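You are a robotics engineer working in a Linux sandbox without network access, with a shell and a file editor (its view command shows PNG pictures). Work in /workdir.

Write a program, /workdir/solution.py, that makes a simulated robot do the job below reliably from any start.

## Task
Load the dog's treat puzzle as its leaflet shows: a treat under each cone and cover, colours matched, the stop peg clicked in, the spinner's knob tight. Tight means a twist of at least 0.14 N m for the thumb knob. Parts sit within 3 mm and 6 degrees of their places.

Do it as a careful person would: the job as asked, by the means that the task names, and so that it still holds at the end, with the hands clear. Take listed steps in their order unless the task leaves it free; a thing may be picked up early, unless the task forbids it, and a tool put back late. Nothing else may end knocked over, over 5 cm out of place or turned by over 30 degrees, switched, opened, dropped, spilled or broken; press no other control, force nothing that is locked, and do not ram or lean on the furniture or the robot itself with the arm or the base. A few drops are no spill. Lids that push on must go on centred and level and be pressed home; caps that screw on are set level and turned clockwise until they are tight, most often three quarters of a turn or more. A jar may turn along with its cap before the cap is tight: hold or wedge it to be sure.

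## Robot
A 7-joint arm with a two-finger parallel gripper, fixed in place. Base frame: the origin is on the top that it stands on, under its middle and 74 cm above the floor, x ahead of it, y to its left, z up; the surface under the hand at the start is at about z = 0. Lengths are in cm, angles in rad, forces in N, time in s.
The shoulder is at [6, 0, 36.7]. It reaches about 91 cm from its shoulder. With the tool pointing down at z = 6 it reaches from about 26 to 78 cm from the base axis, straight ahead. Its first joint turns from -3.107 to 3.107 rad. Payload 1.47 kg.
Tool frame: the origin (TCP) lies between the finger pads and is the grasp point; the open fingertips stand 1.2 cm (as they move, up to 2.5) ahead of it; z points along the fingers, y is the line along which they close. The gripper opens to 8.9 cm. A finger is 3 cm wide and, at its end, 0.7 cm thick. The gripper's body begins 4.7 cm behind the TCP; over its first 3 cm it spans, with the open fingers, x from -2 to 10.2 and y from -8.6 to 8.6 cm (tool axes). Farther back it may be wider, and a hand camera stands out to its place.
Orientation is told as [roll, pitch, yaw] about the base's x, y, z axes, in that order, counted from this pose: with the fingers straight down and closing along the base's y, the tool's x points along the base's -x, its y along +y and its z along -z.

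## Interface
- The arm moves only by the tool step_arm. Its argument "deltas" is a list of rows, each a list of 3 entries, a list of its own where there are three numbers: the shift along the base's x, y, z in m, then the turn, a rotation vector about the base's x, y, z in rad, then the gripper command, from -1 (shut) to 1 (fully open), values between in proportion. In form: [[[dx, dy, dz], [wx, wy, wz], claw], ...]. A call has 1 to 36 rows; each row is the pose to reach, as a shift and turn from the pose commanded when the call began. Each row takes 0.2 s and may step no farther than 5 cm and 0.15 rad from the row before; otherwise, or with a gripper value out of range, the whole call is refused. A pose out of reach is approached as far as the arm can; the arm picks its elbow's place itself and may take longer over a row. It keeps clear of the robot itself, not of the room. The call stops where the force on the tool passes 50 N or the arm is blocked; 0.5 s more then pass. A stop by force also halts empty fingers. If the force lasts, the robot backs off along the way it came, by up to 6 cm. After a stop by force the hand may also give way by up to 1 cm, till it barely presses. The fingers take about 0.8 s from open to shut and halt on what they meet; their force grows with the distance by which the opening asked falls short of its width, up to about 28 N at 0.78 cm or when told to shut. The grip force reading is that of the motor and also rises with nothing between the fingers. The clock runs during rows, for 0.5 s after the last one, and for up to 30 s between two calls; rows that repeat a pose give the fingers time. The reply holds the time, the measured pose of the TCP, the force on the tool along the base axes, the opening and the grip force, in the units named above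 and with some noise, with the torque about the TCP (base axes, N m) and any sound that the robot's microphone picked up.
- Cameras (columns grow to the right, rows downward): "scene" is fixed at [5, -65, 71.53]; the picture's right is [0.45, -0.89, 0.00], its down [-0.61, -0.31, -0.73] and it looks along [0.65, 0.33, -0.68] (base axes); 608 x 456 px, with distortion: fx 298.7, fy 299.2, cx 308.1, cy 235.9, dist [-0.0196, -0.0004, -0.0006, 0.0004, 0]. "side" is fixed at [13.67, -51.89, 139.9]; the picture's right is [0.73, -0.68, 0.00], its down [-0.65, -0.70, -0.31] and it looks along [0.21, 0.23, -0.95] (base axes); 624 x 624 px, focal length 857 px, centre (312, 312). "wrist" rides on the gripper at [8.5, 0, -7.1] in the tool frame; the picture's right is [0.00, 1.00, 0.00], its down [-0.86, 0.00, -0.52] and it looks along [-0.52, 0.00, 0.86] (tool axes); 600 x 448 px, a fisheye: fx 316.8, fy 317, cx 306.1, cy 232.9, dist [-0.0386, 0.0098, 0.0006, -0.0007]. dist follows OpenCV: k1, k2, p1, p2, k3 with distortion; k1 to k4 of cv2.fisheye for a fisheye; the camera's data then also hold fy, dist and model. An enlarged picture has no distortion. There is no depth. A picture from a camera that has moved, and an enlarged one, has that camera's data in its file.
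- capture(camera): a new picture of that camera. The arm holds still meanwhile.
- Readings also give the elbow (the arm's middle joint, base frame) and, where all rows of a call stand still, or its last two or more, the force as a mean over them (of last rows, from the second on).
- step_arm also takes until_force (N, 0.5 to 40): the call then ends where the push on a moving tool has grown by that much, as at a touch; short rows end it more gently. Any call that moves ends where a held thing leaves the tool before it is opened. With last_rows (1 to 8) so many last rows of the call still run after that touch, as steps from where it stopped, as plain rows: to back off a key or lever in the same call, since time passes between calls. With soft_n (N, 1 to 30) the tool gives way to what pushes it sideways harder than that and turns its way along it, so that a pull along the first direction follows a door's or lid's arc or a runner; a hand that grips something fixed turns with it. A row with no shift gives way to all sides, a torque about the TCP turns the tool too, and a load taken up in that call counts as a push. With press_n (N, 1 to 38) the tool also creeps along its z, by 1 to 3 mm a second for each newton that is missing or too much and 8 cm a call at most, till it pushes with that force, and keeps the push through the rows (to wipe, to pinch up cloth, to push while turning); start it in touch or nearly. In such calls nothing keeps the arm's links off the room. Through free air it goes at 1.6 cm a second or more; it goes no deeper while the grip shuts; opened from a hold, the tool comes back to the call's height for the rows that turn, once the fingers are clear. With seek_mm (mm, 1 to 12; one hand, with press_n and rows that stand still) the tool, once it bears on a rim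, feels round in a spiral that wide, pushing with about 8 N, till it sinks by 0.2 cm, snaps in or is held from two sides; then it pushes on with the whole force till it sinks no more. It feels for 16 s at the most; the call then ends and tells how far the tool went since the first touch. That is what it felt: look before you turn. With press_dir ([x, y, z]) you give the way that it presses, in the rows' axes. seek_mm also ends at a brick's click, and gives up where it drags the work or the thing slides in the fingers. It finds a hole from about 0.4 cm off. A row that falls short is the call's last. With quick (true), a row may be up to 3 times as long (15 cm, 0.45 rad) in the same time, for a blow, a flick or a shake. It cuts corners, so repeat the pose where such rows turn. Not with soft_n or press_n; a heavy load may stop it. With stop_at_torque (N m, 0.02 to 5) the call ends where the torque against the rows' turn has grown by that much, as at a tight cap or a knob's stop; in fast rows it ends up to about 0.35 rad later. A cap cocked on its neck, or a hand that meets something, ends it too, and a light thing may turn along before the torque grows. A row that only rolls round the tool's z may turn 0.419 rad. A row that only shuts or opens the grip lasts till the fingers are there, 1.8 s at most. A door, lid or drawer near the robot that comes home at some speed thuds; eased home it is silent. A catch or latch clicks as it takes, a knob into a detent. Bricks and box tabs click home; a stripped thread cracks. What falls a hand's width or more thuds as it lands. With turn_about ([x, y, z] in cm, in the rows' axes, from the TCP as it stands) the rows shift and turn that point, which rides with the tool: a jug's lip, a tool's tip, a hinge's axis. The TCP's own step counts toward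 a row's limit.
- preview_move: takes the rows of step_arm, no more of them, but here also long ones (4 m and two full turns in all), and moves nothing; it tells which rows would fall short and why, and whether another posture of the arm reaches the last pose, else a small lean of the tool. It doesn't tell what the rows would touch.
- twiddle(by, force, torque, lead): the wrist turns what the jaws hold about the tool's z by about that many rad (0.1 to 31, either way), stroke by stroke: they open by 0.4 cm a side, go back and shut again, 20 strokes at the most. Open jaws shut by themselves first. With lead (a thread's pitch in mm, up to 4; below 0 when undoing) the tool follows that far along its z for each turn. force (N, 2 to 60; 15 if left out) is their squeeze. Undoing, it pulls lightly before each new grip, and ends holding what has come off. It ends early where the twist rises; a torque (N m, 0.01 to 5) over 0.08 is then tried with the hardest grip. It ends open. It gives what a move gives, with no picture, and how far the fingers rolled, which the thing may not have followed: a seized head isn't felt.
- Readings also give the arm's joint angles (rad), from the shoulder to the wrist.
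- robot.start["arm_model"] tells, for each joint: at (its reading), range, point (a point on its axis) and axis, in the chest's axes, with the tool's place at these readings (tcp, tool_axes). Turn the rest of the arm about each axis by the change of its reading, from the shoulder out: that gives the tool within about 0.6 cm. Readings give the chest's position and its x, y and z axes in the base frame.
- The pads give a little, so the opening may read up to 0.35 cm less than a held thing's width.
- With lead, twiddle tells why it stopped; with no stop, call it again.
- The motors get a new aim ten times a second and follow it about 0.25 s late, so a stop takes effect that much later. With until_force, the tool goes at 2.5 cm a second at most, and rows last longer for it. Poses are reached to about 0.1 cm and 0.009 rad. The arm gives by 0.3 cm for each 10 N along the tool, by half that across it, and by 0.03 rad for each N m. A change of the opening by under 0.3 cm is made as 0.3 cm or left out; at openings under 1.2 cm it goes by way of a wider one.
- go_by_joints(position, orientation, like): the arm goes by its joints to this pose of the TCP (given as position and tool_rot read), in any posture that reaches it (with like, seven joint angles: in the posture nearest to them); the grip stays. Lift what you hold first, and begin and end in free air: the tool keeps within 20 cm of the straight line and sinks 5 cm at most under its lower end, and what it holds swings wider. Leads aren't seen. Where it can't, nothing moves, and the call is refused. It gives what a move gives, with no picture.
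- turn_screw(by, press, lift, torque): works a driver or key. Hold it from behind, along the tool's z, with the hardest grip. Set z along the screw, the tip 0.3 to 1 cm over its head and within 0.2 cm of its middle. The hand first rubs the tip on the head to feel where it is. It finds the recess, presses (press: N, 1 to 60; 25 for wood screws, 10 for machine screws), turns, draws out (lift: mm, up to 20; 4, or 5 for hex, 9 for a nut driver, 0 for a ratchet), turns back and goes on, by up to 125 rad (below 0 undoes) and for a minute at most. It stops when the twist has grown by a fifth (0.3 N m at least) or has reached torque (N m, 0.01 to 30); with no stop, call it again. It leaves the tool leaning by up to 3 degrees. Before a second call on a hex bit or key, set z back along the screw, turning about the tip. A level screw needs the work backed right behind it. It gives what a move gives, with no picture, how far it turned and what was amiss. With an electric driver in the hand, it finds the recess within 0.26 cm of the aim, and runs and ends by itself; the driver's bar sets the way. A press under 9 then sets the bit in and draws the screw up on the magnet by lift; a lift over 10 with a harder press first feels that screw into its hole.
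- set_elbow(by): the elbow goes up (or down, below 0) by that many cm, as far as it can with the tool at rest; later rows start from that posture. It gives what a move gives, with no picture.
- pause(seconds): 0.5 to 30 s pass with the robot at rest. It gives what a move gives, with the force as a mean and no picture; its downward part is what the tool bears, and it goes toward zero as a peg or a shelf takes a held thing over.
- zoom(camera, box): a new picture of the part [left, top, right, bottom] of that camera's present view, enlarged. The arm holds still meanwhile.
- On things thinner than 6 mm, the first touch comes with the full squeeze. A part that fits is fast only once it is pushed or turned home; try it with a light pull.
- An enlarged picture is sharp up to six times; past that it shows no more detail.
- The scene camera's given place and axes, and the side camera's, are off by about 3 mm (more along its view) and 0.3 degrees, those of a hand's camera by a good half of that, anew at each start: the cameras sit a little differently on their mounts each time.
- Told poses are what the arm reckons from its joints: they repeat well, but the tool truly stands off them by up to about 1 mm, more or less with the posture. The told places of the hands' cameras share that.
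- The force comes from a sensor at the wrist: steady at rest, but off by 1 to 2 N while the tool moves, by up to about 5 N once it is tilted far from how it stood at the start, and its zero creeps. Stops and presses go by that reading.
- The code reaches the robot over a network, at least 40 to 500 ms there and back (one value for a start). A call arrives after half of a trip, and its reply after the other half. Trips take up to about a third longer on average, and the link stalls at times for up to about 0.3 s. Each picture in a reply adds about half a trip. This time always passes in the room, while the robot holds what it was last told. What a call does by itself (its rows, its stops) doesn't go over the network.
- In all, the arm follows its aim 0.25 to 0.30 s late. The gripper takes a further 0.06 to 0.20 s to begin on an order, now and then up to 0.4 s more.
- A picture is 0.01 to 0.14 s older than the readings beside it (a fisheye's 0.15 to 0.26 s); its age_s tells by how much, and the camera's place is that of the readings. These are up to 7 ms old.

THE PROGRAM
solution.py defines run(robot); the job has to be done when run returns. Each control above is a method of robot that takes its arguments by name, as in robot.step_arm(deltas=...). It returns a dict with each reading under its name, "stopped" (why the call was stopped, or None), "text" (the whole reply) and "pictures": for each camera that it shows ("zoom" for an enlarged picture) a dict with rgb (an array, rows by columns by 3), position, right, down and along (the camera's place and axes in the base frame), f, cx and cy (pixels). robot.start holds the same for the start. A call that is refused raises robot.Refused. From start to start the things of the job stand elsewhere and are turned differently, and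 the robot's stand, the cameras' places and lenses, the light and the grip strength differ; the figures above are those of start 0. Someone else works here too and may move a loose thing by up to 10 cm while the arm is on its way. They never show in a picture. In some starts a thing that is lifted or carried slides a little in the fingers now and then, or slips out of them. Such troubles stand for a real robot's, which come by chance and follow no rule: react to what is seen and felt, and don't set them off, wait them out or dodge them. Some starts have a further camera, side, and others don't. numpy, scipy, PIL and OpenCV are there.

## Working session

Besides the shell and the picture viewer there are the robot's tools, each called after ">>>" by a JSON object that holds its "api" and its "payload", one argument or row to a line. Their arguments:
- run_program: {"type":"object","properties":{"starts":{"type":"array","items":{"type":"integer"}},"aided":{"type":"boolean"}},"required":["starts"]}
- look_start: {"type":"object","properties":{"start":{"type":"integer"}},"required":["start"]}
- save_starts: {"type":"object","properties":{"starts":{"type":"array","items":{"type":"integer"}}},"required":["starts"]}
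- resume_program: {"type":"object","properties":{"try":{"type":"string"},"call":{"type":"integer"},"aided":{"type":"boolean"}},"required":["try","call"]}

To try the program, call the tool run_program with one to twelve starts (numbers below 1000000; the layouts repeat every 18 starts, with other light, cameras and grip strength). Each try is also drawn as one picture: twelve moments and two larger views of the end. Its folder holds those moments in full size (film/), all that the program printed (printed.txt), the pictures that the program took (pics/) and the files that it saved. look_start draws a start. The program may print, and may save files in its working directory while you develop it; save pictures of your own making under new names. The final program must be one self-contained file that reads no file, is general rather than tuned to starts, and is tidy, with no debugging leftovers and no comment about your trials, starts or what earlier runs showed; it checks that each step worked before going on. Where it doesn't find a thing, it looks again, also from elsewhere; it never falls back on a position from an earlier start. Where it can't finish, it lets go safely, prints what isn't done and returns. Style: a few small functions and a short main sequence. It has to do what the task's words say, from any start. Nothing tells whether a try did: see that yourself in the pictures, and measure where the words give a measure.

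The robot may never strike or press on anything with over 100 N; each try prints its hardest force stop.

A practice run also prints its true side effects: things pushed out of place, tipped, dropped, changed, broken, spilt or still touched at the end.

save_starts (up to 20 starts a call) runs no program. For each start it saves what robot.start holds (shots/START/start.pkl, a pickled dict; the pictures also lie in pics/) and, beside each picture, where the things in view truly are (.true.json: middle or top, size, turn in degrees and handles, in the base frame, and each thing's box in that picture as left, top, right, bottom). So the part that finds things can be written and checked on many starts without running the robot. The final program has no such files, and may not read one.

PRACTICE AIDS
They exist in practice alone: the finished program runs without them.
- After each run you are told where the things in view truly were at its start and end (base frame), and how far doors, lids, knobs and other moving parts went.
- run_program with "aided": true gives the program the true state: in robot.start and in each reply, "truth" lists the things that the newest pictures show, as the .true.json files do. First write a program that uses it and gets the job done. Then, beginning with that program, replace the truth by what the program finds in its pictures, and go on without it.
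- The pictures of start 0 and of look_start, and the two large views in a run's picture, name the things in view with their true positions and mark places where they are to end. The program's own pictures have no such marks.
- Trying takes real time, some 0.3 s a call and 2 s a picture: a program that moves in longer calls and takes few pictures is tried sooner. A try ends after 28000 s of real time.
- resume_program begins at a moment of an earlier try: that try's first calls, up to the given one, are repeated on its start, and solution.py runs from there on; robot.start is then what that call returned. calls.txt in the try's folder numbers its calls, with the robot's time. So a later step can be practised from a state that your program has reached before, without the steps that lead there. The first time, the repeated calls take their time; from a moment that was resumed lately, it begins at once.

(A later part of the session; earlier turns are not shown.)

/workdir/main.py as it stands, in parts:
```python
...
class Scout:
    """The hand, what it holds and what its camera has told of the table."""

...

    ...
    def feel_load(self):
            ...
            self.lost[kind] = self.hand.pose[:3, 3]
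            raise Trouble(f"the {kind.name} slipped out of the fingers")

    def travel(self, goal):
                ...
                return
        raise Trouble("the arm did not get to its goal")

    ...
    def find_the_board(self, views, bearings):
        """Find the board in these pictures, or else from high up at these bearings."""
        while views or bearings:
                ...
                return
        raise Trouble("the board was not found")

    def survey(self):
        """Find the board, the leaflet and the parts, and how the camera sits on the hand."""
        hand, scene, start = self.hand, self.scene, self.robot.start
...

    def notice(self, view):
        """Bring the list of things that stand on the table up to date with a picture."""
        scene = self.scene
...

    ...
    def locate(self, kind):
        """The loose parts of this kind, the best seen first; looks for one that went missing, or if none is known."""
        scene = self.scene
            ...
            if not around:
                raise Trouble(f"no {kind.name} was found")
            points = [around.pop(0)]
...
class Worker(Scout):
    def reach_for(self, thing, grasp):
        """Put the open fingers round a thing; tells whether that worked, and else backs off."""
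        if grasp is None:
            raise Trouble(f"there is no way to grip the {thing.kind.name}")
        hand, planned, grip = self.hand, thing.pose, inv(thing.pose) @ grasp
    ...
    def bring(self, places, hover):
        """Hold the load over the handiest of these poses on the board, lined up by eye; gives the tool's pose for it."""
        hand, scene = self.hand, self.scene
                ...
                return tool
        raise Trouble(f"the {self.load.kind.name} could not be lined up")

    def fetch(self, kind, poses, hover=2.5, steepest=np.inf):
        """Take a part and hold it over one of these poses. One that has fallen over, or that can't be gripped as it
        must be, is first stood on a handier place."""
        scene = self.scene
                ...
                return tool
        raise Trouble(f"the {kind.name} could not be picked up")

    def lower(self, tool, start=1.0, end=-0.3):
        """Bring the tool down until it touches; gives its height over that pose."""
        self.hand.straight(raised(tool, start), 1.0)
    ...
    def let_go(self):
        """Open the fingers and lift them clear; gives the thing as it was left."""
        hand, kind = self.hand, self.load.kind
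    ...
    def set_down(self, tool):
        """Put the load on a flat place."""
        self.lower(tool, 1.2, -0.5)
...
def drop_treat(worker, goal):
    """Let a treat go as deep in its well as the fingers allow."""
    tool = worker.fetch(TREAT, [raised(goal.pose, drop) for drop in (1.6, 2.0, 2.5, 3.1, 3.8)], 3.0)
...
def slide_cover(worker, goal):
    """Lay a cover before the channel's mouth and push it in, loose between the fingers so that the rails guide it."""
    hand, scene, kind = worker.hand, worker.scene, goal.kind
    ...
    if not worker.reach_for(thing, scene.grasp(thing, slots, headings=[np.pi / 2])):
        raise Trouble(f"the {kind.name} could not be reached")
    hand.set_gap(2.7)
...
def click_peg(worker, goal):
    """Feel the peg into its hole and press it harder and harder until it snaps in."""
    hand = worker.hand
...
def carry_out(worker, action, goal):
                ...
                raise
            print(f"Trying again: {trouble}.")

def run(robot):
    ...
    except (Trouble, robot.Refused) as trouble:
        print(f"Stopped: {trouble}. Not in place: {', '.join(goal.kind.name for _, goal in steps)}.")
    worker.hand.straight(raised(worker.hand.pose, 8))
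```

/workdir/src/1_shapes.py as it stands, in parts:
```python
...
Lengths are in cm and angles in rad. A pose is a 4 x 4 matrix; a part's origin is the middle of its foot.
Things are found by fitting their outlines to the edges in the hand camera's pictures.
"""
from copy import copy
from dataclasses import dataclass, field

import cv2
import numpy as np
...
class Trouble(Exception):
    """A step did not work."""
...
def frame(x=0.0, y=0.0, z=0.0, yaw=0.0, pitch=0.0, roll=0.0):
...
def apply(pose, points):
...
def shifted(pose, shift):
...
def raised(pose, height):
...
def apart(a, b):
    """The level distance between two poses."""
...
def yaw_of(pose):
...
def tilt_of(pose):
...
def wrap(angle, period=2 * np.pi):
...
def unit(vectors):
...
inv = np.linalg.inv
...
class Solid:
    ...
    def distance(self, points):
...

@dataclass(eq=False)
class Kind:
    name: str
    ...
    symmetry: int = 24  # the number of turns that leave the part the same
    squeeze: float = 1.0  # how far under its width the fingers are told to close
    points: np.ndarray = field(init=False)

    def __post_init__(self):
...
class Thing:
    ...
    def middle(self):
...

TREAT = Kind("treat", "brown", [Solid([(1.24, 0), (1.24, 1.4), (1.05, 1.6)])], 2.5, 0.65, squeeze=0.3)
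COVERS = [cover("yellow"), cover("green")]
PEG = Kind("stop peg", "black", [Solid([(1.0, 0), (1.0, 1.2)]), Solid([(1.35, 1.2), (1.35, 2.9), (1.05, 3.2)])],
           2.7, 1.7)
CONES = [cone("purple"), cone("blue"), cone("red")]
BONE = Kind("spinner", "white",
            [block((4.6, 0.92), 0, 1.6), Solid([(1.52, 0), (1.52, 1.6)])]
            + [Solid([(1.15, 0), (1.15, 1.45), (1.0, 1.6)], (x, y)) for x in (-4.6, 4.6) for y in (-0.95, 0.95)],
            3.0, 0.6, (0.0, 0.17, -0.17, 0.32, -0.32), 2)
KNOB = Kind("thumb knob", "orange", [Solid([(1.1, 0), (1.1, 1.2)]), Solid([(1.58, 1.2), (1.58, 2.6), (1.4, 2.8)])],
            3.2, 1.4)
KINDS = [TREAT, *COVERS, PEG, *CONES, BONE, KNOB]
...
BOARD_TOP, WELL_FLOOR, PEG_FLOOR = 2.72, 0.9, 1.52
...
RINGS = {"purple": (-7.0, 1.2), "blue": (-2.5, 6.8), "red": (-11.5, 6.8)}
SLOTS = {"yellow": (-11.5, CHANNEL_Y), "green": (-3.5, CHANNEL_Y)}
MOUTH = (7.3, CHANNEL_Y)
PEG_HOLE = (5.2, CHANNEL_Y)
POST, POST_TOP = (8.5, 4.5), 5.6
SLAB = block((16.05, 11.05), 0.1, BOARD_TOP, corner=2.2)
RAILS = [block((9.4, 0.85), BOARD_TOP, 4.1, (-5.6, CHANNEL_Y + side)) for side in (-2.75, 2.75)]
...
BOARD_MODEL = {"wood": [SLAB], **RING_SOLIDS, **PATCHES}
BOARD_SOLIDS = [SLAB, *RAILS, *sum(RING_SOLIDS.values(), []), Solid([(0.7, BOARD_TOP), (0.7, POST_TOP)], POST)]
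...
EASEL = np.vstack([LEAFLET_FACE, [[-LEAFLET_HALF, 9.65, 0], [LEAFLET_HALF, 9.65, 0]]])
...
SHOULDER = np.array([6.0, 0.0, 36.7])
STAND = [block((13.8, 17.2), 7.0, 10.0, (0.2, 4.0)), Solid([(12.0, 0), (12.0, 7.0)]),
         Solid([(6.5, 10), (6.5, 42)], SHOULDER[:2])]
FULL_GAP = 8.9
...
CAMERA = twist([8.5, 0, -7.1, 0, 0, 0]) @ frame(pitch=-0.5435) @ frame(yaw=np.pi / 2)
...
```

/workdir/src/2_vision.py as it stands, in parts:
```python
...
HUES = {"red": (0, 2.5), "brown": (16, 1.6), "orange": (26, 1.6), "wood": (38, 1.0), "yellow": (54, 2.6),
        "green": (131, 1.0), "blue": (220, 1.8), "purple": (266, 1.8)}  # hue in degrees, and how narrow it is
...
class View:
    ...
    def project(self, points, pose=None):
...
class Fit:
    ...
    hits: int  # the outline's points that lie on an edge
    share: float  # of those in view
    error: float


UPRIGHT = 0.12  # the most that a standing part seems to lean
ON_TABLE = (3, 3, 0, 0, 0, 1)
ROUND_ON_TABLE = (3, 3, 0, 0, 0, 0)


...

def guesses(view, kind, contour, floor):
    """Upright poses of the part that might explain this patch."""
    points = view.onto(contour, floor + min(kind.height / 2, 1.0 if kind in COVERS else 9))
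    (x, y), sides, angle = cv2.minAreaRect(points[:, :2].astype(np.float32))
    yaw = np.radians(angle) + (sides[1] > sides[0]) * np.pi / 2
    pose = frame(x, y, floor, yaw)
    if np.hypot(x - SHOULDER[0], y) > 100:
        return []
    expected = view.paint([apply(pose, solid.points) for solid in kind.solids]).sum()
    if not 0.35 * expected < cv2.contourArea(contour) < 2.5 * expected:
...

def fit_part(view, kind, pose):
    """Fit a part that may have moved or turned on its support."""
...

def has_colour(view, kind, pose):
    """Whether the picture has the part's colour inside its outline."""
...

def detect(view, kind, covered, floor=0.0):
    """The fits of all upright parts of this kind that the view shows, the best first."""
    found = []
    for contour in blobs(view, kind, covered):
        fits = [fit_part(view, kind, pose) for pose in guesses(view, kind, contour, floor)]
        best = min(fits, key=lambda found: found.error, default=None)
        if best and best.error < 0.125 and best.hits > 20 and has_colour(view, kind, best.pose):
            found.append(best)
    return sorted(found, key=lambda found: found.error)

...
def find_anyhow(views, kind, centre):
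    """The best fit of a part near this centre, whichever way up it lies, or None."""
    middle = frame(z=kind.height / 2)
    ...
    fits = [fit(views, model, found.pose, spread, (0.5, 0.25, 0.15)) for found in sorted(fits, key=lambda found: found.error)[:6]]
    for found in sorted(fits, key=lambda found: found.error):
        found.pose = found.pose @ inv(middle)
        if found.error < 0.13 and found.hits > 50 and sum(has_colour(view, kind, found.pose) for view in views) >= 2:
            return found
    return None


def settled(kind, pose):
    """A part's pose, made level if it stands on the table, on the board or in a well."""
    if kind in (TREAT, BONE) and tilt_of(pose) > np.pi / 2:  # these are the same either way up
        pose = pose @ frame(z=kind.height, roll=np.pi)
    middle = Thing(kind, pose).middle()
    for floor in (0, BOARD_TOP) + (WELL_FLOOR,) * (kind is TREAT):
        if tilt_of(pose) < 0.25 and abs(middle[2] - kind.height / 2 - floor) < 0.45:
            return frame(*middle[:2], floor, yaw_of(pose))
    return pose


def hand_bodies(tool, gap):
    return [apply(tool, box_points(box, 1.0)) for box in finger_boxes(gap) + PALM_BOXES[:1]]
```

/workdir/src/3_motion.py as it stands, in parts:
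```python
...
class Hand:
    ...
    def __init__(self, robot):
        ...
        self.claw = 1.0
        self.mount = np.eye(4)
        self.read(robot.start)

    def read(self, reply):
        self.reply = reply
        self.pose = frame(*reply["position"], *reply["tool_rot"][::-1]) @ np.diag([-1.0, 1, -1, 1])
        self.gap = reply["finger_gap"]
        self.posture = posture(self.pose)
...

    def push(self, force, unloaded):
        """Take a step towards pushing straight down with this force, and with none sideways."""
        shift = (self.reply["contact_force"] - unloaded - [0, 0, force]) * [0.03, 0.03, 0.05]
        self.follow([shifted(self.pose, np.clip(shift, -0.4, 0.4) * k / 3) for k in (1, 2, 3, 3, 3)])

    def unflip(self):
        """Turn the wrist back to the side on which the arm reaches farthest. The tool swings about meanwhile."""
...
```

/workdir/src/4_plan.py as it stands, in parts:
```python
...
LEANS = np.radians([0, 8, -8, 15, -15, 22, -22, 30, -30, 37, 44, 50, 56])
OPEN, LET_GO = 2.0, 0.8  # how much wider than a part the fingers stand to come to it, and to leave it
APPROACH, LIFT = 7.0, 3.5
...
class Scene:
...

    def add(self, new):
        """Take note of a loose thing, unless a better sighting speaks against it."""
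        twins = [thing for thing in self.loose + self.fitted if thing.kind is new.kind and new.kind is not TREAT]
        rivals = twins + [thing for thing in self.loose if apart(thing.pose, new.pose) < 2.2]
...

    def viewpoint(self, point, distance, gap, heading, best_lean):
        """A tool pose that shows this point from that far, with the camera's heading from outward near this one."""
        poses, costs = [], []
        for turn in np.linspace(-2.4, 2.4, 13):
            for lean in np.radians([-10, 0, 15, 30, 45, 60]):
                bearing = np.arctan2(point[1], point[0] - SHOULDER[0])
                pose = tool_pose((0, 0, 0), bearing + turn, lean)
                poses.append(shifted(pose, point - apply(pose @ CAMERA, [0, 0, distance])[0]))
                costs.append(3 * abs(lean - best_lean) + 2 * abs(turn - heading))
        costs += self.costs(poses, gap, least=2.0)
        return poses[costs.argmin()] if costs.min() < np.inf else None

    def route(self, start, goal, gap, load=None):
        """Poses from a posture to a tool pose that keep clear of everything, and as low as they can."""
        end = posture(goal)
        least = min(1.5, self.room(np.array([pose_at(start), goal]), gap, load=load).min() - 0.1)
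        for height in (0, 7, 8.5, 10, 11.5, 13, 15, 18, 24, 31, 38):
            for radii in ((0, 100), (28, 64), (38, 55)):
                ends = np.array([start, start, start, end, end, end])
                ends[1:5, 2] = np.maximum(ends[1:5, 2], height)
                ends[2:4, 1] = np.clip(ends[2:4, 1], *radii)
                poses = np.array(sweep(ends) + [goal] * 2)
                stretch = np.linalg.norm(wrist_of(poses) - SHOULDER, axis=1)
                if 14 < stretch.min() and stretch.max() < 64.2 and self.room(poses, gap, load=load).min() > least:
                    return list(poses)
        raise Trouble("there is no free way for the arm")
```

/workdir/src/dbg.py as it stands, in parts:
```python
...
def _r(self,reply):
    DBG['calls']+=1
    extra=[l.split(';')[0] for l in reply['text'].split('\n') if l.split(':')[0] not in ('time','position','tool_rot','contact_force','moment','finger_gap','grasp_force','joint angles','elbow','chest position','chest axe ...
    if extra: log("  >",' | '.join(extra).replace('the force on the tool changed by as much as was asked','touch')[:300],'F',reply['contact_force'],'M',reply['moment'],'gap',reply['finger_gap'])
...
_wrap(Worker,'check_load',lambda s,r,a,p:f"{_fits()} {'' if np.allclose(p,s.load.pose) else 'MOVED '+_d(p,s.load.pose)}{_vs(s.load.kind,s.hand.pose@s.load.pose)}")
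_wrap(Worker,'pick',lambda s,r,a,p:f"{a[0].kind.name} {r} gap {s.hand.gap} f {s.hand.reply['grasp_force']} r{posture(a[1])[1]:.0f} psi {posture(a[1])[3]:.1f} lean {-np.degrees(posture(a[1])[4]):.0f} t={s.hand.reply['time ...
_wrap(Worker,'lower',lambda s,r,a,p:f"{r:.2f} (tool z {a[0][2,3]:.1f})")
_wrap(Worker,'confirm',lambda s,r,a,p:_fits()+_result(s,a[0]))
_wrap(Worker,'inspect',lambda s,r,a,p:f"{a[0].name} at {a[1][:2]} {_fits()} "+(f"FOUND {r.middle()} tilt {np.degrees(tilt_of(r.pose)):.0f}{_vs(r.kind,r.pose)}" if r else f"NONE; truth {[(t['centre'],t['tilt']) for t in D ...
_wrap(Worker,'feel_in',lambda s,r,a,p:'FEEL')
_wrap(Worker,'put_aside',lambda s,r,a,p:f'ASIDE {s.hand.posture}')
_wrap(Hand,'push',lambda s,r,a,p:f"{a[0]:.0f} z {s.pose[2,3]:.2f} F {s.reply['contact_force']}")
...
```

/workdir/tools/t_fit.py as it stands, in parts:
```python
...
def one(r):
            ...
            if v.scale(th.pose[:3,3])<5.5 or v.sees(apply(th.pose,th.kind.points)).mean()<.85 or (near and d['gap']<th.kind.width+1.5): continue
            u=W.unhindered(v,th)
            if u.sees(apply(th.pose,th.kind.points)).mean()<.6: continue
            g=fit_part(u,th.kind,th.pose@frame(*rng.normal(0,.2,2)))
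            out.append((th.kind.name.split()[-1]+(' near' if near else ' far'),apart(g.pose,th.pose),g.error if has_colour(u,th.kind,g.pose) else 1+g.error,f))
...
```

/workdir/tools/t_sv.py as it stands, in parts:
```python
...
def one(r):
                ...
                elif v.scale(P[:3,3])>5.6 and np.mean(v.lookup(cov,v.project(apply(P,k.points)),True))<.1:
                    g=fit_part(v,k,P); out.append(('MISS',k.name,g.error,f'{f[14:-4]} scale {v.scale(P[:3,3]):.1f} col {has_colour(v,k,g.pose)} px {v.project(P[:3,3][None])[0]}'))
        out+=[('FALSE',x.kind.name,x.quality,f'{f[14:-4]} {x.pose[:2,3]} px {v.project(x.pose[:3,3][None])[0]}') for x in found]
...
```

```bash
cd /workdir && mkdir -p bak && cp -r src bak/src_025 && python3 - <<'E'
p='/workdir/src/1_shapes.py'; s=open(p).read()
s=s.replace('''    squeeze: float = 1.0  # how far under its width the fingers are told to close
''','''    squeeze: float = 1.0  # how far under its width the fingers are told to close
    count: int = 1
''').replace("0.65, squeeze=0.3)","0.65, squeeze=0.3, count=5)")
s=s.replace("POST, POST_TOP = (8.5, 4.5), 5.6","POST, POST_SHOULDER, POST_TOP = (8.5, 4.5), 4.4, 5.6")
open(p,'w').write(s)

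p='/workdir/src/2_vision.py'; s=open(p).read()
s=s.replace('''    share: float  # of those in view
    error: float
''','''    share: float  # of those in view
    error: float

    def shows(self, kind):
        return self.hits > 12 and self.error < (0.1 if kind.colour in HUES else 0.13)
''')
s=s.replace('''ON_TABLE = (3, 3, 0, 0, 0, 1)
ROUND_ON_TABLE = (3, 3, 0, 0, 0, 0)
''','''ON_TABLE = (3, 3, 0, 0, 0, 1)
''')
a=s.index('def fit_part('); b=s.index('def has_colour')
s=s[:a]+'''def fit_part(views, kind, pose, sunk=0.0):
    """Fit a part that may have moved or turned on its support; its foot may be sunk that far into a hole."""
    base = frame(*pose[:3, 3])
    bodies = Thing(kind, inv(base) @ pose).bodies()
    if sunk:
        bodies = [np.maximum(body, [-np.inf, -np.inf, min(sunk, kind.height - 0.2)]) for body in bodies]
    turning = kind.symmetry == 2 or tilt_of(pose) > UPRIGHT
    found = fit(views, {kind.colour: bodies}, base, (0.5, 0.5, 0, 0, 0, 0.2 * turning), (0.9, 0.5, 0.25, 0.15))
    found.pose = found.pose @ inv(base) @ pose
    return found


'''+s[b:]
s=s.replace("fits = [fit_part(view, kind, pose) for pose in guesses(view, kind, contour, floor)]","fits = [fit_part([view], kind, pose) for pose in guesses(view, kind, contour)]")
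s=s.replace("if best and best.error < 0.125 and best.hits > 20 and has_colour","if best and best.shows(kind) and has_colour")
s=s.replace("def detect(view, kind, covered, floor=0.0):\n    \"\"\"The fits of all upright parts of this kind that the view shows, the best first.","def detect(view, kind, covered):\n    \"\"\"The fits of all parts of this kind that the view shows standing on the table.")
s=s.replace("            found.append(best)\n    return sorted(found, key=lambda found: found.error)","            found.append(best)\n    return found")
s=s.replace("def guesses(view, kind, contour, floor):","def guesses(view, kind, contour):").replace("floor + min(kind.height / 2","min(kind.height / 2").replace("pose = frame(x, y, floor, yaw)","pose = frame(x, y, 0, yaw)")
s=s.replace("view.paint([apply(pose, solid.points) for solid in kind.solids]).sum()","view.paint(Thing(kind, pose).bodies()).sum()")
a=s.index('    for found in sorted(fits, key=lambda found: found.error):\n        found.pose = found.pose @ inv(middle)'); b=s.index('def hand_bodies')
s=s[:a]+'''    for found in sorted(fits, key=lambda found: found.error):
        found.pose = found.pose @ inv(middle)
        standing = min((fit_part(views, kind, pose) for pose in upright_poses(kind, found.pose)),
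                       key=lambda found: found.error, default=None)
        found = standing if standing and standing.error < found.error + 0.02 else found
        if (found.shows(kind) and found.hits > 50 and -0.6 < np.vstack(Thing(kind, found.pose).bodies())[:, 2].min() < 6
                and sum(has_colour(view, kind, found.pose) for view in views) >= 2):
            return found.pose
    return None


def upright_poses(kind, pose):
    """The poses near this one in which the part would stand on the table or on the board."""
    if kind in (TREAT, BONE) and tilt_of(pose) > np.pi / 2:  # these are the same either way up
        pose = pose @ frame(z=kind.height, roll=np.pi)
    x, y, z = Thing(kind, pose).middle()
    return [frame(x, y, floor, yaw_of(pose)) for floor in (0, BOARD_TOP) + (WELL_FLOOR,) * (kind is TREAT)
            if tilt_of(pose) < 0.5 and abs(z - kind.height / 2 - floor) < 1.3]


'''+s[b:]
s=s.replace('"""The best fit of a part near this centre, whichever way up it lies, or None."""','"""The pose of a part near this centre, whichever way up it lies, or None."""')
open(p,'w').write(s)

p='/workdir/src/3_motion.py'; s=open(p).read()
s=s.replace('''        self.mount = np.eye(4)
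''','''        self.mount = np.eye(4)
        self.heard = ""
''').replace('''        self.reply = reply
''','''        self.reply = reply
        self.heard += str(reply.get("heard", ""))
''')
open(p,'w').write(s)

p='/workdir/src/4_plan.py'; s=open(p).read()
s=s.replace("OPEN, LET_GO = 2.0, 0.8","OPEN, LET_GO = 1.5, 0.8")
s=s.replace('''    def add(self, new):''','''    def lacks(self, kind):
        return sum(thing.kind is kind for thing in self.loose + self.fitted) < kind.count

    def add(self, new):''')
s=s.replace("thing.kind is new.kind and new.kind is not TREAT]","thing.kind is new.kind and new.kind.count == 1]")
a=s.index('    def viewpoint(')
s=s[:a]+'''    def viewpoint(self, point, distance, gap, heading, best_lean):
        """A tool pose that shows this point from that far or farther, the camera's heading from outward near this one."""
        bearing = np.arctan2(point[1], point[0] - SHOULDER[0])
        turns, leans = np.array(list(product(np.linspace(-2.4, 2.4, 13), np.radians([-10, 0, 15, 30, 45, 60])))).T
        tools = [tool_pose((0, 0, 0), bearing + turn, lean) for turn, lean in zip(turns, leans)]
        for far in (distance, distance + 10, distance + 20):
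            poses = [shifted(tool, point - apply(tool @ CAMERA, [0, 0, far])[0]) for tool in tools]
            costs = 3 * abs(leans - best_lean) + 2 * abs(turns - heading) + self.costs(poses, gap, least=2.0)
            if costs.min() < np.inf:
                return poses[costs.argmin()]
        return pose_at([np.clip(bearing, -1.5, 1.5), 42, 33, 0, -0.5, 0])

    def route(self, start, goal, gap, load=None):
        """Poses from a posture to a tool pose: the lowest way that is roomy, or else the roomiest."""
        end, roomiest = posture(goal), None
        wanted = min(1.5, self.room(np.array([pose_at(start), goal]), gap, load=load).min() - 0.1)
        most = min(0.2, wanted - 0.3)
        for height, radii in product((0, 7, 8.5, 10, 11.5, 13, 15, 18, 24, 31, 38), ((0, 100), (28, 64), (38, 55), (50, 55))):
            ends = np.array([start, start, start, end, end, end])
            ends[1:5, 2] = np.maximum(ends[1:5, 2], height)
            ends[2:4, 1] = np.clip(ends[2:4, 1], *radii)
            poses = np.array(sweep(ends) + [goal] * 2)
            stretch = np.linalg.norm(wrist_of(poses) - SHOULDER, axis=1)
            if 14 < stretch.min() and stretch.max() < 64.2:
                room = self.room(poses, gap, load=load).min()
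                if room > wanted:
                    return list(poses)
                if room > most + 0.1:
                    roomiest, most = poses, room
        if roomiest is None:
            raise Trouble("there is no free way for the arm")
        return list(roomiest)
'''
open(p,'w').write(s)
p='/workdir/src/1_shapes.py'; s=open(p).read()
s=s.replace("from dataclasses import dataclass, field\n","from dataclasses import dataclass, field\nfrom itertools import product\n")
open(p,'w').write(s)
E
cat > src/5_job.py <<'E'


# ---------------------------------------------------------------- looking about

SEARCH = [(26, 0), (-26, 0), (0, 0), (24, -18), (-24, -18), (0, -22), (42, 0), (-42, 0), (28, 18), (-28, 18)]  # board frame


class Scout:
    """The hand, what it holds and what its camera has told of the table."""

    def __init__(self, robot):
        self.robot, self.hand, self.scene = robot, Hand(robot), Scene()
        self.load = None  # the held thing, with its pose in the tool frame
        self.lost = {}  # where a kind of part went missing

    def grips(self, kind):
        return kind.width - kind.squeeze + 0.08 < self.hand.gap < kind.width + 0.5 and self.hand.reply["grasp_force"] > 1.5

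    def feel_load(self):
        if self.load and not self.grips(self.load.kind):
            kind, self.load = self.load.kind, None
            self.lost[kind] = self.hand.pose[:3, 3]
            raise Trouble(f"the {kind.name} slipped out of the fingers")

    def travel(self, goal):
        hand, scene = self.hand, self.scene
        for attempt in range(3):
            if attempt == 2 or hand.flipped and (attempt or not self.load):
                bearing = 0 if scene.board is None else posture(scene.board)[0]
                hand.follow(scene.route(hand.posture, pose_at([bearing, 42, 35, 0, -0.5, 0]), hand.gap, self.load))
                self.feel_load()
                hand.unflip()
            hand.follow(scene.route(hand.posture, goal, hand.gap, self.load))
            self.feel_load()
            if hand.at(goal, 0.6):
                return
        raise Trouble("the arm did not get to its goal")

    def look_at(self, point, distance, heading=0.0, lean=0.45):
        self.travel(self.scene.viewpoint(point, distance, self.hand.gap, heading, lean))
        return self.hand.look()

    def on_board(self, spots):
        return list(apply(self.scene.board, [[*spot, BOARD_TOP] for spot in spots]))

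    def find_the_board(self, views, bearings):
        """Find the board in these pictures, or else from high up at these bearings."""
        while views or bearings:
            if not views:
                self.travel(pose_at([bearings.pop(0), 42, 33, 0, -0.5, 0]))
                views = [self.hand.look()]
            board = find_board(views.pop(0))
            if board is not None:
                self.scene.board = board
                return
        raise Trouble("the board was not found")

    def survey(self):
        """Find the board, the leaflet and the parts, and how the camera sits on the hand."""
        hand, scene, start = self.hand, self.scene, self.robot.start
        views = [View(start["pictures"]["scene"]), hand.view(start)]
        hand.straight(raised(hand.pose, max(0, 33 - hand.pose[2, 3])))
        self.find_the_board(views, [hand.posture[0], 0, -0.6, 0.6])
        views = [self.look_at(point, 40) for point in self.on_board([(0, 3), (27, 0), (-27, 0)])]
        scene.board = fit(views, BOARD_MODEL, scene.board, ON_TABLE, (1.5, 0.8, 0.4)).pose
        scene.leaflet = find_leaflet(views, scene.board).pose
        close = [self.look_at(self.on_board([(0, 0)])[0], 24, heading, 0) for heading in (-1.6, 0, 1.6)]
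        hand.mount, scene.board = calibrate(close, scene.board)
        for view in views:
            view.pose = view.told @ hand.mount
            self.notice(view)
        for heading, point in product((-1.2, 1.2), self.on_board(SEARCH[:2])):
            if any(scene.lacks(kind) for kind in KINDS):
                self.notice(self.look_at(point, 32, heading, 0.15))
        scene.homes = [thing.pose[:3, 3] for thing in scene.loose]

    def notice(self, view):
        """Bring the list of things that stand on the table up to date with a picture."""
        scene = self.scene
        fixed = [apply(scene.board, solid.points) for solid in BOARD_SOLIDS] + [STAND[0].points, apply(scene.leaflet, EASEL)]
        fixed += [body for thing in scene.things() if thing.pose[2, 3] > 0.5 for body in thing.bodies()]
        covered = view.hidden | view.paint(fixed, 0.2)

        def plain(kind, pose):
            pixels = view.project(apply(pose, kind.points))
            return np.mean(view.lookup(covered, pixels, True)) < 0.2 and view.scale(pose[:3, 3]) > 5.5

        scene.loose = [thing for thing in scene.loose
                       if not plain(thing.kind, thing.pose) or has_colour(view, thing.kind, thing.pose)]
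        for kind in KINDS:
            for found in detect(view, kind, covered):
                x, y, _ = apply(inv(scene.board), found.pose[:3, 3])[0]
                if abs(x) < 58 and abs(y) < 40 and plain(kind, found.pose):
                    scene.add(Thing(kind, found.pose, (0.15 - found.error) * min(view.scale(found.pose[:3, 3]), 8)))

    def inspect(self, kind, point):
        """Look from three sides for a part near this point, however it lies."""
        hand, scene, point = self.hand, self.scene, np.append(point[:2], 2.0)
        self.travel(raised(hand.pose, 1))
        hand.set_gap(FULL_GAP)
        known = [body for thing in scene.things() if thing.kind is kind for body in thing.bodies()]
        views = [self.look_at(point, 26, heading, 0.15) for heading in (-1.2, 1.2, 0)]
        for view in views:
            self.notice(view)
        known += [body for thing in scene.things() if thing.kind is not kind for body in thing.bodies()]
        pose = find_anyhow([view.without([*known, apply(scene.leaflet, EASEL)], 0.2) for view in views], kind, point)
        if pose is not None:
            scene.add(Thing(kind, pose, SURE))

    def locate(self, kind):
        """The loose parts of this kind, the best seen first; looks for one that went missing, or if none is known."""
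        points = self.on_board(SEARCH)
        if kind in self.lost:
            last_seen = self.lost.pop(kind)
            self.inspect(kind, last_seen)
            points.sort(key=lambda point: np.linalg.norm(point - last_seen))
        while not (things := [thing for thing in self.scene.loose if thing.kind is kind]):
            if not points:
                raise Trouble(f"no {kind.name} was found")
            self.inspect(kind, points.pop(0))
        return sorted(things, key=lambda thing: -thing.quality)

    def miss(self, thing):
        self.scene.loose = [other for other in self.scene.loose if other is not thing]
        self.lost[thing.kind] = thing.middle()

    def measure(self, view, thing):
        """The pose of a thing in a close view, or None if it isn't about where it should be."""
        kind, eye, board = thing.kind, view.pose[:3, 3], self.scene.board
        nearer = [body for other in self.scene.things() if apart(other.pose, thing.pose) > 1 for body in other.bodies()
                  if np.linalg.norm(other.middle() - eye) < np.linalg.norm(thing.middle() - eye)]
        on_table = SLAB.distance(apply(inv(board), thing.pose[:3, 3]) * [1, 1, 0])[0] > 0.5
        view = view.without(nearer + [apply(board, solid.points) for solid in RAILS + [SLAB] * int(on_table)])
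        sunk = 0 if on_table or tilt_of(thing.pose) > UPRIGHT else max(0, BOARD_TOP - thing.pose[2, 3])
        turns = (0, np.pi / 2) if kind in COVERS and thing.quality < SURE else (0,)
        found = min((fit_part([view], kind, thing.pose @ frame(yaw=turn), sunk) for turn in turns), key=lambda found: found.error)
        return found.pose if found.shows(kind) and has_colour(view, kind, found.pose) else None

    def check_board(self, view, part):
        """Place the board anew by a close view that also shows this part; finds it again if it has been moved."""
        view = view.without([body for thing in [*self.scene.things(), part] for body in thing.bodies()])
        found = fit([view], BOARD_MODEL, self.scene.board, (0.3, 0.3, 0.03, 0, 0, 0.015), (0.8, 0.4, 0.2, 0.12))
        if found.share > 0.5 and found.hits > 30:
            self.scene.board = frame(*found.pose[:2, 3], 0, yaw_of(found.pose))
            return True
        self.find_the_board([], [posture(self.scene.board)[0] + turn for turn in (0, 0.4, -0.4)])
        return False

    def check_load(self, view):
        """Take note if the load has slid down or turned in the fingers."""
        part = self.hand.pose @ self.load.pose
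        level = frame(*part[:3, 3])
        model = {self.load.kind.colour: Thing(self.load.kind, inv(level) @ part).bodies()}
        found = fit([view], model, level, (0.01, 0.01, 0.15, 0, 0, 0.03), (0.6, 0.3, 0.15, 0.1))
        shift, turn = offset(level, found.pose)
        if found.share > 0.6 and (shift[2] < -0.3 or abs(turn[2]) > 0.03 and self.load.kind.symmetry == 2):
            self.load.pose = inv(self.hand.pose) @ found.pose @ inv(level) @ part


# ---------------------------------------------------------------- handling

class Worker(Scout):
    def reach_for(self, thing, grasp):
        """Put the open fingers round a thing; tells whether that worked, and else backs off."""
        if grasp is None:
            self.miss(thing)
            raise Trouble(f"there is no way to grip the {thing.kind.name}")
        hand, planned, grip = self.hand, thing.pose, inv(thing.pose) @ grasp
        hand.set_gap(thing.kind.width + OPEN)
        self.travel(backed(grasp, APPROACH))
        seen = self.measure(hand.look(), thing)
        if seen is None:
            self.miss(thing)
            return False
        thing.pose, thing.quality = seen, SURE
        if apart(planned, seen) > 1.2 or np.linalg.norm(offset(planned, seen)[1]) > 0.3:
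            return False
        grasp = seen @ grip
        hand.straight(backed(grasp, 4.5))
        if hand.straight(grasp, 0.5, until_force=4):
            return True
        hand.straight(backed(grasp, APPROACH))
        self.miss(thing)
        return False

    def grip(self, thing, grasp):
        """Close the fingers on a thing; tells whether they hold it, and else backs off."""
        hand, kind, planned = self.hand, thing.kind, thing.pose
        if not self.reach_for(thing, grasp):
            return False
        hand.set_gap(kind.width - kind.squeeze)
        if not self.grips(kind):
            hand.set_gap(kind.width + OPEN)
            hand.straight(backed(hand.pose, APPROACH))
            self.miss(thing)
            return False
        self.load = Thing(kind, inv(grasp) @ planned)  # the fingers centre it between them
        self.load.pose[[0, 2], 3] = (inv(hand.pose) @ thing.pose)[[0, 2], 3]
        self.scene.loose.remove(thing)
        return True

    def pick(self, thing, grasp):
        if self.grip(thing, grasp):
            self.hand.straight(raised(self.hand.pose, LIFT) if thing.pose[2, 3] > 1.4 else backed(self.hand.pose, LIFT))
            self.feel_load()
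        return self.load is not None

    def bring(self, places, hover):
        """Hold the load over the handiest of these poses on the board, lined up by eye; gives the tool's pose for it."""
        hand, scene = self.hand, self.scene
        for _ in range(4):
            costs = scene.place_costs(scene.board @ places, inv(self.load.pose), self.load)
            if costs.min() == np.inf:
                return None
            place = places[costs.argmin()]
            self.travel(raised(scene.board @ place @ inv(self.load.pose), hover))
            view = hand.look()
            self.check_load(view)
            self.check_board(view, Thing(self.load.kind, hand.pose @ self.load.pose))
            tool = scene.board @ place @ inv(self.load.pose)
            if hand.at(raised(tool, hover), 0.6):
                return tool
        raise Trouble(f"the {self.load.kind.name} could not be lined up")

    def fetch(self, kind, poses, hover=2.5, steepest=np.inf):
        """Take a part and hold it over one of these poses. One that has fallen over, or that can't be gripped as it
        must be, is first stood on a handier place."""
        scene = self.scene
        places = (np.array(poses)[:, None] @ kind.turns).reshape(-1, 4, 4)
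        for _ in range(8):
            if self.load:
                self.put_aside()
            things = self.locate(kind)
            grasps = ((thing, scene.grasp(thing, scene.board @ places, steepest)) for thing in things if tilt_of(thing.pose) < UPRIGHT)
            thing, grasp = next(((thing, grasp) for thing, grasp in grasps if grasp is not None), (things[0], None))
            if grasp is None:
                self.pick(thing, scene.any_grasp(thing))
            elif self.pick(thing, grasp) and (tool := self.bring(places, hover)) is not None:
                return tool
        raise Trouble(f"the {kind.name} could not be picked up")

    def started(self, goal, reach=(0.7, 0.7)):
        """The loose part that already stands at this goal, within that reach along the board's x and y, or None."""
        for thing in self.locate(goal.kind):
            spot = apply(inv(self.scene.board @ goal.pose), thing.pose[:3, 3])[0]
            if tilt_of(thing.pose) < UPRIGHT and np.all(abs(spot[:2]) < reach):
                return thing
        return None

    def insert(self, goal, hover, rim, steepest=np.inf):
        """Hold a part in its hole or on its post; it is felt in if it bears higher than `rim` over its seat.
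        Gives the tool's pose for the seated part."""
        scene = self.scene
        if thing := self.started(goal):
            if not self.grip(thing, scene.grasp(thing, thing.pose[None], steepest)):
                raise Trouble(f"the {goal.kind.name} could not be gripped again")
            seats = scene.board @ goal.pose @ goal.kind.turns
            tool = min(seats, key=lambda seat: abs(wrap(yaw_of(seat) - yaw_of(thing.pose)))) @ inv(self.load.pose)
        else:
            tool = self.fetch(goal.kind, [goal.pose], hover, steepest)
        if self.lower(tool, hover - 1.2) > rim:
            self.hand.follow([self.hand.pose] * 8, press_n=8, press_dir=[0, 0, -1], seek_mm=3)
            self.feel_load()
        return tool

    def lower(self, tool, start=1.2, end=-0.3):
        """Bring the tool down until it touches; gives its height over that pose."""
        hand = self.hand
        hand.straight(raised(tool, min(start, hand.pose[2, 3] - tool[2, 3])), 1.0)
        self.feel_load()
        hand.unloaded = np.array(hand.reply["contact_force"])
        hand.straight(raised(tool, end), 0.15, until_force=3)
        self.feel_load()
        return hand.pose[2, 3] - tool[2, 3]

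    def let_go(self):
        """Open the fingers and lift them clear; gives the thing as it was left."""
        hand, kind = self.hand, self.load.kind
        thing = Thing(kind, hand.pose @ self.load.pose, SURE)
        hand.set_gap(kind.width + LET_GO)
        self.load = None
        hand.straight(raised(hand.pose, 5))
        return thing

    def set_down(self, tool):
        """Put the load on a flat place."""
        self.lower(tool, end=-0.5)
        thing = self.let_go()
        poses = upright_poses(thing.kind, thing.pose)
        if poses and tilt_of(thing.pose) < UPRIGHT:
            thing.pose = poses[0]
            self.scene.loose.append(thing)
        else:
            self.miss(thing)
        return thing

    def put_aside(self):
        tool = self.scene.rest(self.load)
        self.travel(raised(tool, 2.5))
        self.set_down(tool)

    def free_the_hand(self):
        """Put down what the hand still holds; let it go where it is if it is stuck there."""
        if self.load:
            lifted = self.hand.straight(raised(self.hand.pose, LIFT), 0.3, until_force=4)
            if not self.grips(self.load.kind) or not lifted:
                self.miss(self.let_go())
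            else:
                self.put_aside()

    def confirm(self, goal, slack):
        """See that a part sits within this distance of its goal."""
        view = self.hand.look()
        if not self.check_board(view, Thing(goal.kind, self.scene.board @ goal.pose)):
            view = self.look_at(apply(self.scene.board, goal.middle())[0], 20, lean=0)
        thing = Thing(goal.kind, self.scene.board @ goal.pose, SURE)
        seen = self.measure(view, thing)
        if seen is None:
            self.miss(thing)
        elif apart(seen, thing.pose) > slack or abs(wrap(yaw_of(seen) - yaw_of(thing.pose))) > 0.06:
            self.scene.add(Thing(goal.kind, seen, SURE))
        else:
            return self.scene.fitted.append(goal)
        raise Trouble(f"the {goal.kind.name} is not in its place")


# ---------------------------------------------------------------- the steps

def drop_treat(worker, goal):
    """Let a treat go as deep in its well as the fingers allow."""
    if fallen_in := worker.started(goal):
        worker.scene.loose.remove(fallen_in)
        worker.look_at(fallen_in.middle(), 20, lean=0)
    else:
        worker.lower(worker.fetch(TREAT, [raised(goal.pose, drop) for drop in (1.6, 2.0, 2.5, 3.1, 3.8)], 3.0), end=0)
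        worker.let_go()
    worker.confirm(goal, 0.9)


def slide_cover(worker, goal):
    """Lay a cover before the channel's mouth and push it in, loose between the fingers so that the rails guide it."""
    hand, scene, kind = worker.hand, worker.scene, goal.kind
    thing = (worker.started(goal, (MOUTH[0] - 1.5 - goal.pose[0, 3], 0.5))
             or worker.set_down(worker.fetch(kind, [frame(*MOUTH, BOARD_TOP)])))
    slots = scene.board @ goal.pose @ kind.turns
    if not worker.reach_for(thing, scene.grasp(thing, slots, headings=[np.pi / 2])):
        raise Trouble(f"the {kind.name} could not be reached")
    hand.set_gap(kind.width + 0.5)
    slot = min(slots, key=lambda slot: abs(wrap(yaw_of(slot) - yaw_of(thing.pose))))
    play = unit(slot[:3, 3] - thing.pose[:3, 3]) * (hand.gap - 2.05) / 2
    hand.straight(shifted(slot @ inv(thing.pose) @ hand.pose, play), 0.5, until_force=3)
    hand.set_gap(kind.width + 1.3)
    hand.straight(raised(hand.pose, 5))
    scene.loose.remove(thing)
    worker.confirm(goal, 0.2)


def click_peg(worker, goal):
    """Feel the peg into its hole and press it harder and harder until it snaps in."""
    hand = worker.hand
    hand.heard = ""
    seat = worker.insert(goal, 3.2, 0.3)[2, 3]
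    for force in range(6, 49, 3):
        if "snap" not in hand.heard and hand.pose[2, 3] > seat - 0.3:
            hand.push(force)
    clicked = "snap" in hand.heard or hand.pose[2, 3] < seat + 0.15
    hand.ease_off()
    worker.feel_load()
    if not clicked:
        raise Trouble("the stop peg did not click in")
    worker.let_go()
    worker.confirm(goal, 0.5)


def seat(worker, goal):
    """Stand a cone in its ring, or the spinner on its post."""
    tool = worker.insert(goal, 4.5 if goal.kind is BONE else 2.8, 0.4)
    if worker.hand.pose[2, 3] > tool[2, 3] + 0.7:
        raise Trouble(f"the {goal.kind.name} did not go down to its seat")
    worker.let_go()
    worker.confirm(goal, 0.4)


def screw_knob(worker, goal):
    """Set the knob on the thread and turn it until the twist asked for is reached."""
    hand = worker.hand
    tool = worker.insert(goal, 3.2, 0.9, steepest=0)
    for _ in range(5):
        stop = hand.read(worker.robot.twiddle(by=31, lead=1.25, torque=0.18))["stopped"]
        if stop:
            break
    tight = "torque asked for" in str(stop) and hand.pose[2, 3] < tool[2, 3] + 0.7
    thing = worker.let_go()
    if not tight:
        worker.miss(thing)
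        raise Trouble("the thumb knob did not get tight")
    worker.confirm(goal, 0.4)


STEPS = [(drop_treat, Thing(TREAT, frame(*well, WELL_FLOOR))) for well in [*SLOTS.values(), *RINGS.values()]]
STEPS += [(slide_cover, Thing(kind, frame(*SLOTS[kind.colour], BOARD_TOP))) for kind in COVERS]
STEPS += [(click_peg, Thing(PEG, frame(*PEG_HOLE, PEG_FLOOR)))]
STEPS += [(seat, Thing(kind, frame(*RINGS[kind.colour], BOARD_TOP))) for kind in CONES]
STEPS += [(seat, Thing(BONE, frame(*POST, BOARD_TOP))), (screw_knob, Thing(KNOB, frame(*POST, POST_SHOULDER)))]


def carry_out(worker, action, goal):
    for attempts_left in reversed(range(6)):
        try:
            worker.free_the_hand()
            return action(worker, goal)
        except (Trouble, worker.robot.Refused) as trouble:
            if not attempts_left:
                raise
            print(f"Trying again: {trouble}.")


def run(robot):
    worker, steps = Worker(robot), list(STEPS)
    try:
        worker.survey()
        while steps:
            carry_out(worker, *steps[0])
            steps.pop(0)
    except (Trouble, robot.Refused) as trouble:
        print(f"Stopped: {trouble}. Not in place: {', '.join(goal.kind.name for _, goal in steps)}.")
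        with suppress(Trouble, robot.Refused):
            worker.free_the_hand()
    worker.hand.straight(raised(worker.hand.pose, 8))
E
python3 - <<'E'
p='/workdir/src/1_shapes.py'; s=open(p).read()
s=s.replace("from copy import copy\n","from contextlib import suppress\nfrom copy import copy\n")
s=s.replace('''@dataclass(eq=False)
class Thing:''','''SURE = 2.0  # the quality of a close sighting


@dataclass(eq=False)
class Thing:''')
open(p,'w').write(s)
p='/workdir/src/3_motion.py'; s=open(p).read()
a=s.index('    def push('); b=s.index('    def unflip')
s=s[:a]+'''    def push(self, force):
        """Take a step towards pushing straight down with this force, and with none sideways."""
        shift = (self.reply["contact_force"] - self.unloaded - [0, 0, force]) * [0.03, 0.03, 0.05]
        self.follow([shifted(self.pose, np.clip(shift, -0.4, 0.4) * k / 3) for k in (1, 2, 3, 3, 3)])

    def ease_off(self):
        """Take back the push, step by step."""
        for _ in range(12):
            force = self.reply["contact_force"][2] - self.unloaded[2]
            if force > 4:
                self.push(max(force - 8, 1))

'''+s[b:]
s=s.replace('''        self.heard = ""
''','''        self.heard = ""
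        self.unloaded = np.zeros(3)  # the force that is read with nothing touching
''')
open(p,'w').write(s)
p='/workdir/src/dbg.py'; s=open(p).read()
s=s.replace("_wrap(Worker,'pick',","_wrap(Worker,'grip',")
a=s.index("_wrap(Worker,'inspect'"); b=s.index("_wrap(Worker,'feel_in'")
s=s[:a]+'''_wrap(Worker,'inspect',lambda s,r,a,p:f"{a[0].name} at {a[1][:2]} {_fits()} known "+' ; '.join(f"{t.middle()} q{t.quality:.1f} tilt {np.degrees(tilt_of(t.pose)):.0f}{_vs(t.kind,t.pose)}" for t in s.scene.loose if t.kind is a[0])+f" truth {[(t['centre'],t['tilt']) for t in DBG['T'] or [] if t['name']==NAME[a[0].name.split()[-1]] and np.hypot(*(a[1][:2]-t['centre'][:2]))<15]}")
'''+s[b:]
s=s.replace("_wrap(Worker,'feel_in',lambda s,r,a,p:'FEEL')\n","")
open(p,'w').write(s)
E
sed -i 's/fit_part(u,th.kind/fit_part([u],th.kind/; s/u=W.unhindered(v,th)/u=v.without([b for o in s.loose if o is not th and np.linalg.norm(o.middle()-v.pose[:3,3])<np.linalg.norm(th.middle()-v.pose[:3,3]) for b in o.bodies()]+[apply(s.board,x.points) for x in RAILS+[SLAB]])/; s/ok=W.check_board(v,\[Thing(k,d\[.tool.\]@d\[.load.\]\[1\])\])/W.find_the_board=lambda *a:0; ok=W.check_board(v,Thing(k,d["tool"]@d["load"][1]))/' tools/t_fit.py; sed -i 's/fit_part(v,k,P)/fit_part([v],k,P)/' tools/t_sv.py
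./build.sh dbg; export OMP_NUM_THREADS=1; python3 tools/t_fit.py '019*' '025*' | cut -c1-125; python3 tools/t_sv.py '019*' '025*'
```

```text
board          n  99 pos mean 0.095 90% 0.174 max 0.24 019_start4/v123    fit mean 0.000 90% 0.000 max 0.000 019_start1/v022
cone far       n  37 pos mean 0.151 90% 0.239 max 0.28 019_start1/v007    fit mean 0.039 90% 0.052 max 0.063 025_start10/v004
cone near      n  21 pos mean 0.099 90% 0.160 max 0.20 025_start8/v182    fit mean 0.037 90% 0.051 max 0.064 019_start3/v165
cover far      n  34 pos mean 0.188 90% 0.300 max 0.39 019_start2/v008    fit mean 0.031 90% 0.049 max 0.062 025_start5/v006
cover near     n  20 pos mean 0.099 90% 0.173 max 0.22 019_start3/v122    fit mean 0.018 90% 0.025 max 0.037 025_start10/v087
knob far       n  18 pos mean 0.135 90% 0.195 max 0.36 025_start10/v004   fit mean 0.038 90% 0.049 max 0.059 025_start10/v004
knob near      n  30 pos mean 0.084 90% 0.126 max 0.14 025_start7/v274    fit mean 0.038 90% 0.043 max 0.068 025_start7/v262
peg far        n  20 pos mean 0.245 90% 0.453 max 0.65 019_start3/v006    fit mean 0.058 90% 0.092 max 0.108 019_start3/v006
peg near       n   8 pos mean 0.151 90% 0.219 max 0.26 019_start3/v145    fit mean 0.050 90% 0.073 max 0.073 019_start3/v145
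spinner far    n  17 pos mean 0.187 90% 0.291 max 0.33 019_start3/v006    fit mean 0.072 90% 0.104 max 0.114 025_start7/v004
spinner near   n   4 pos mean 0.088 90% 0.156 max 0.19 025_start8/v210    fit mean 0.034 90% 0.036 max 0.037 025_start8/v210
treat far      n  63 pos mean 0.194 90% 0.340 max 0.42 019_start3/v004    fit mean 0.037 90% 0.049 max 0.066 019_start3/v008
treat near     n  61 pos mean 0.091 90% 0.143 max 0.19 025_start9/v047    fit mean 0.021 90% 0.027 max 0.031 019_start2/v060
Counter({'treat': 155, 'cover': 48, 'cone': 48, 'peg': 35, 'knob': 28, 'spinner': 27})
MISS spinner 0.123 019_start2/v014 scale 7.7 col True px [562.85 239.93]
MISS stop peg 0.031 019_start2/v014 scale 8.3 col True px [496.53 284.64]
MISS spinner 0.147 019_start4/v014 scale 7.4 col True px [518.9  298.19]
MISS spinner 0.043 025_start10/v014 scale 7.8 col True px [ 61.13 250.41]
FALSE treat 0.619 025_start10/v014 [74.77 -4.81] px [495.9  322.58]
MISS spinner 0.146 025_start6/v014 scale 7.8 col True px [506.52 294.47]
MISS stop peg 0.032 025_start7/v014 scale 8.7 col True px [479.46 283.7 ]
MISS stop peg 0.087 025_start8/v008 scale 5.6 col True px [511.75  22.88]
MISS stop peg 0.085 025_start8/v014 scale 8.9 col True px [493.35 258.19]
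```

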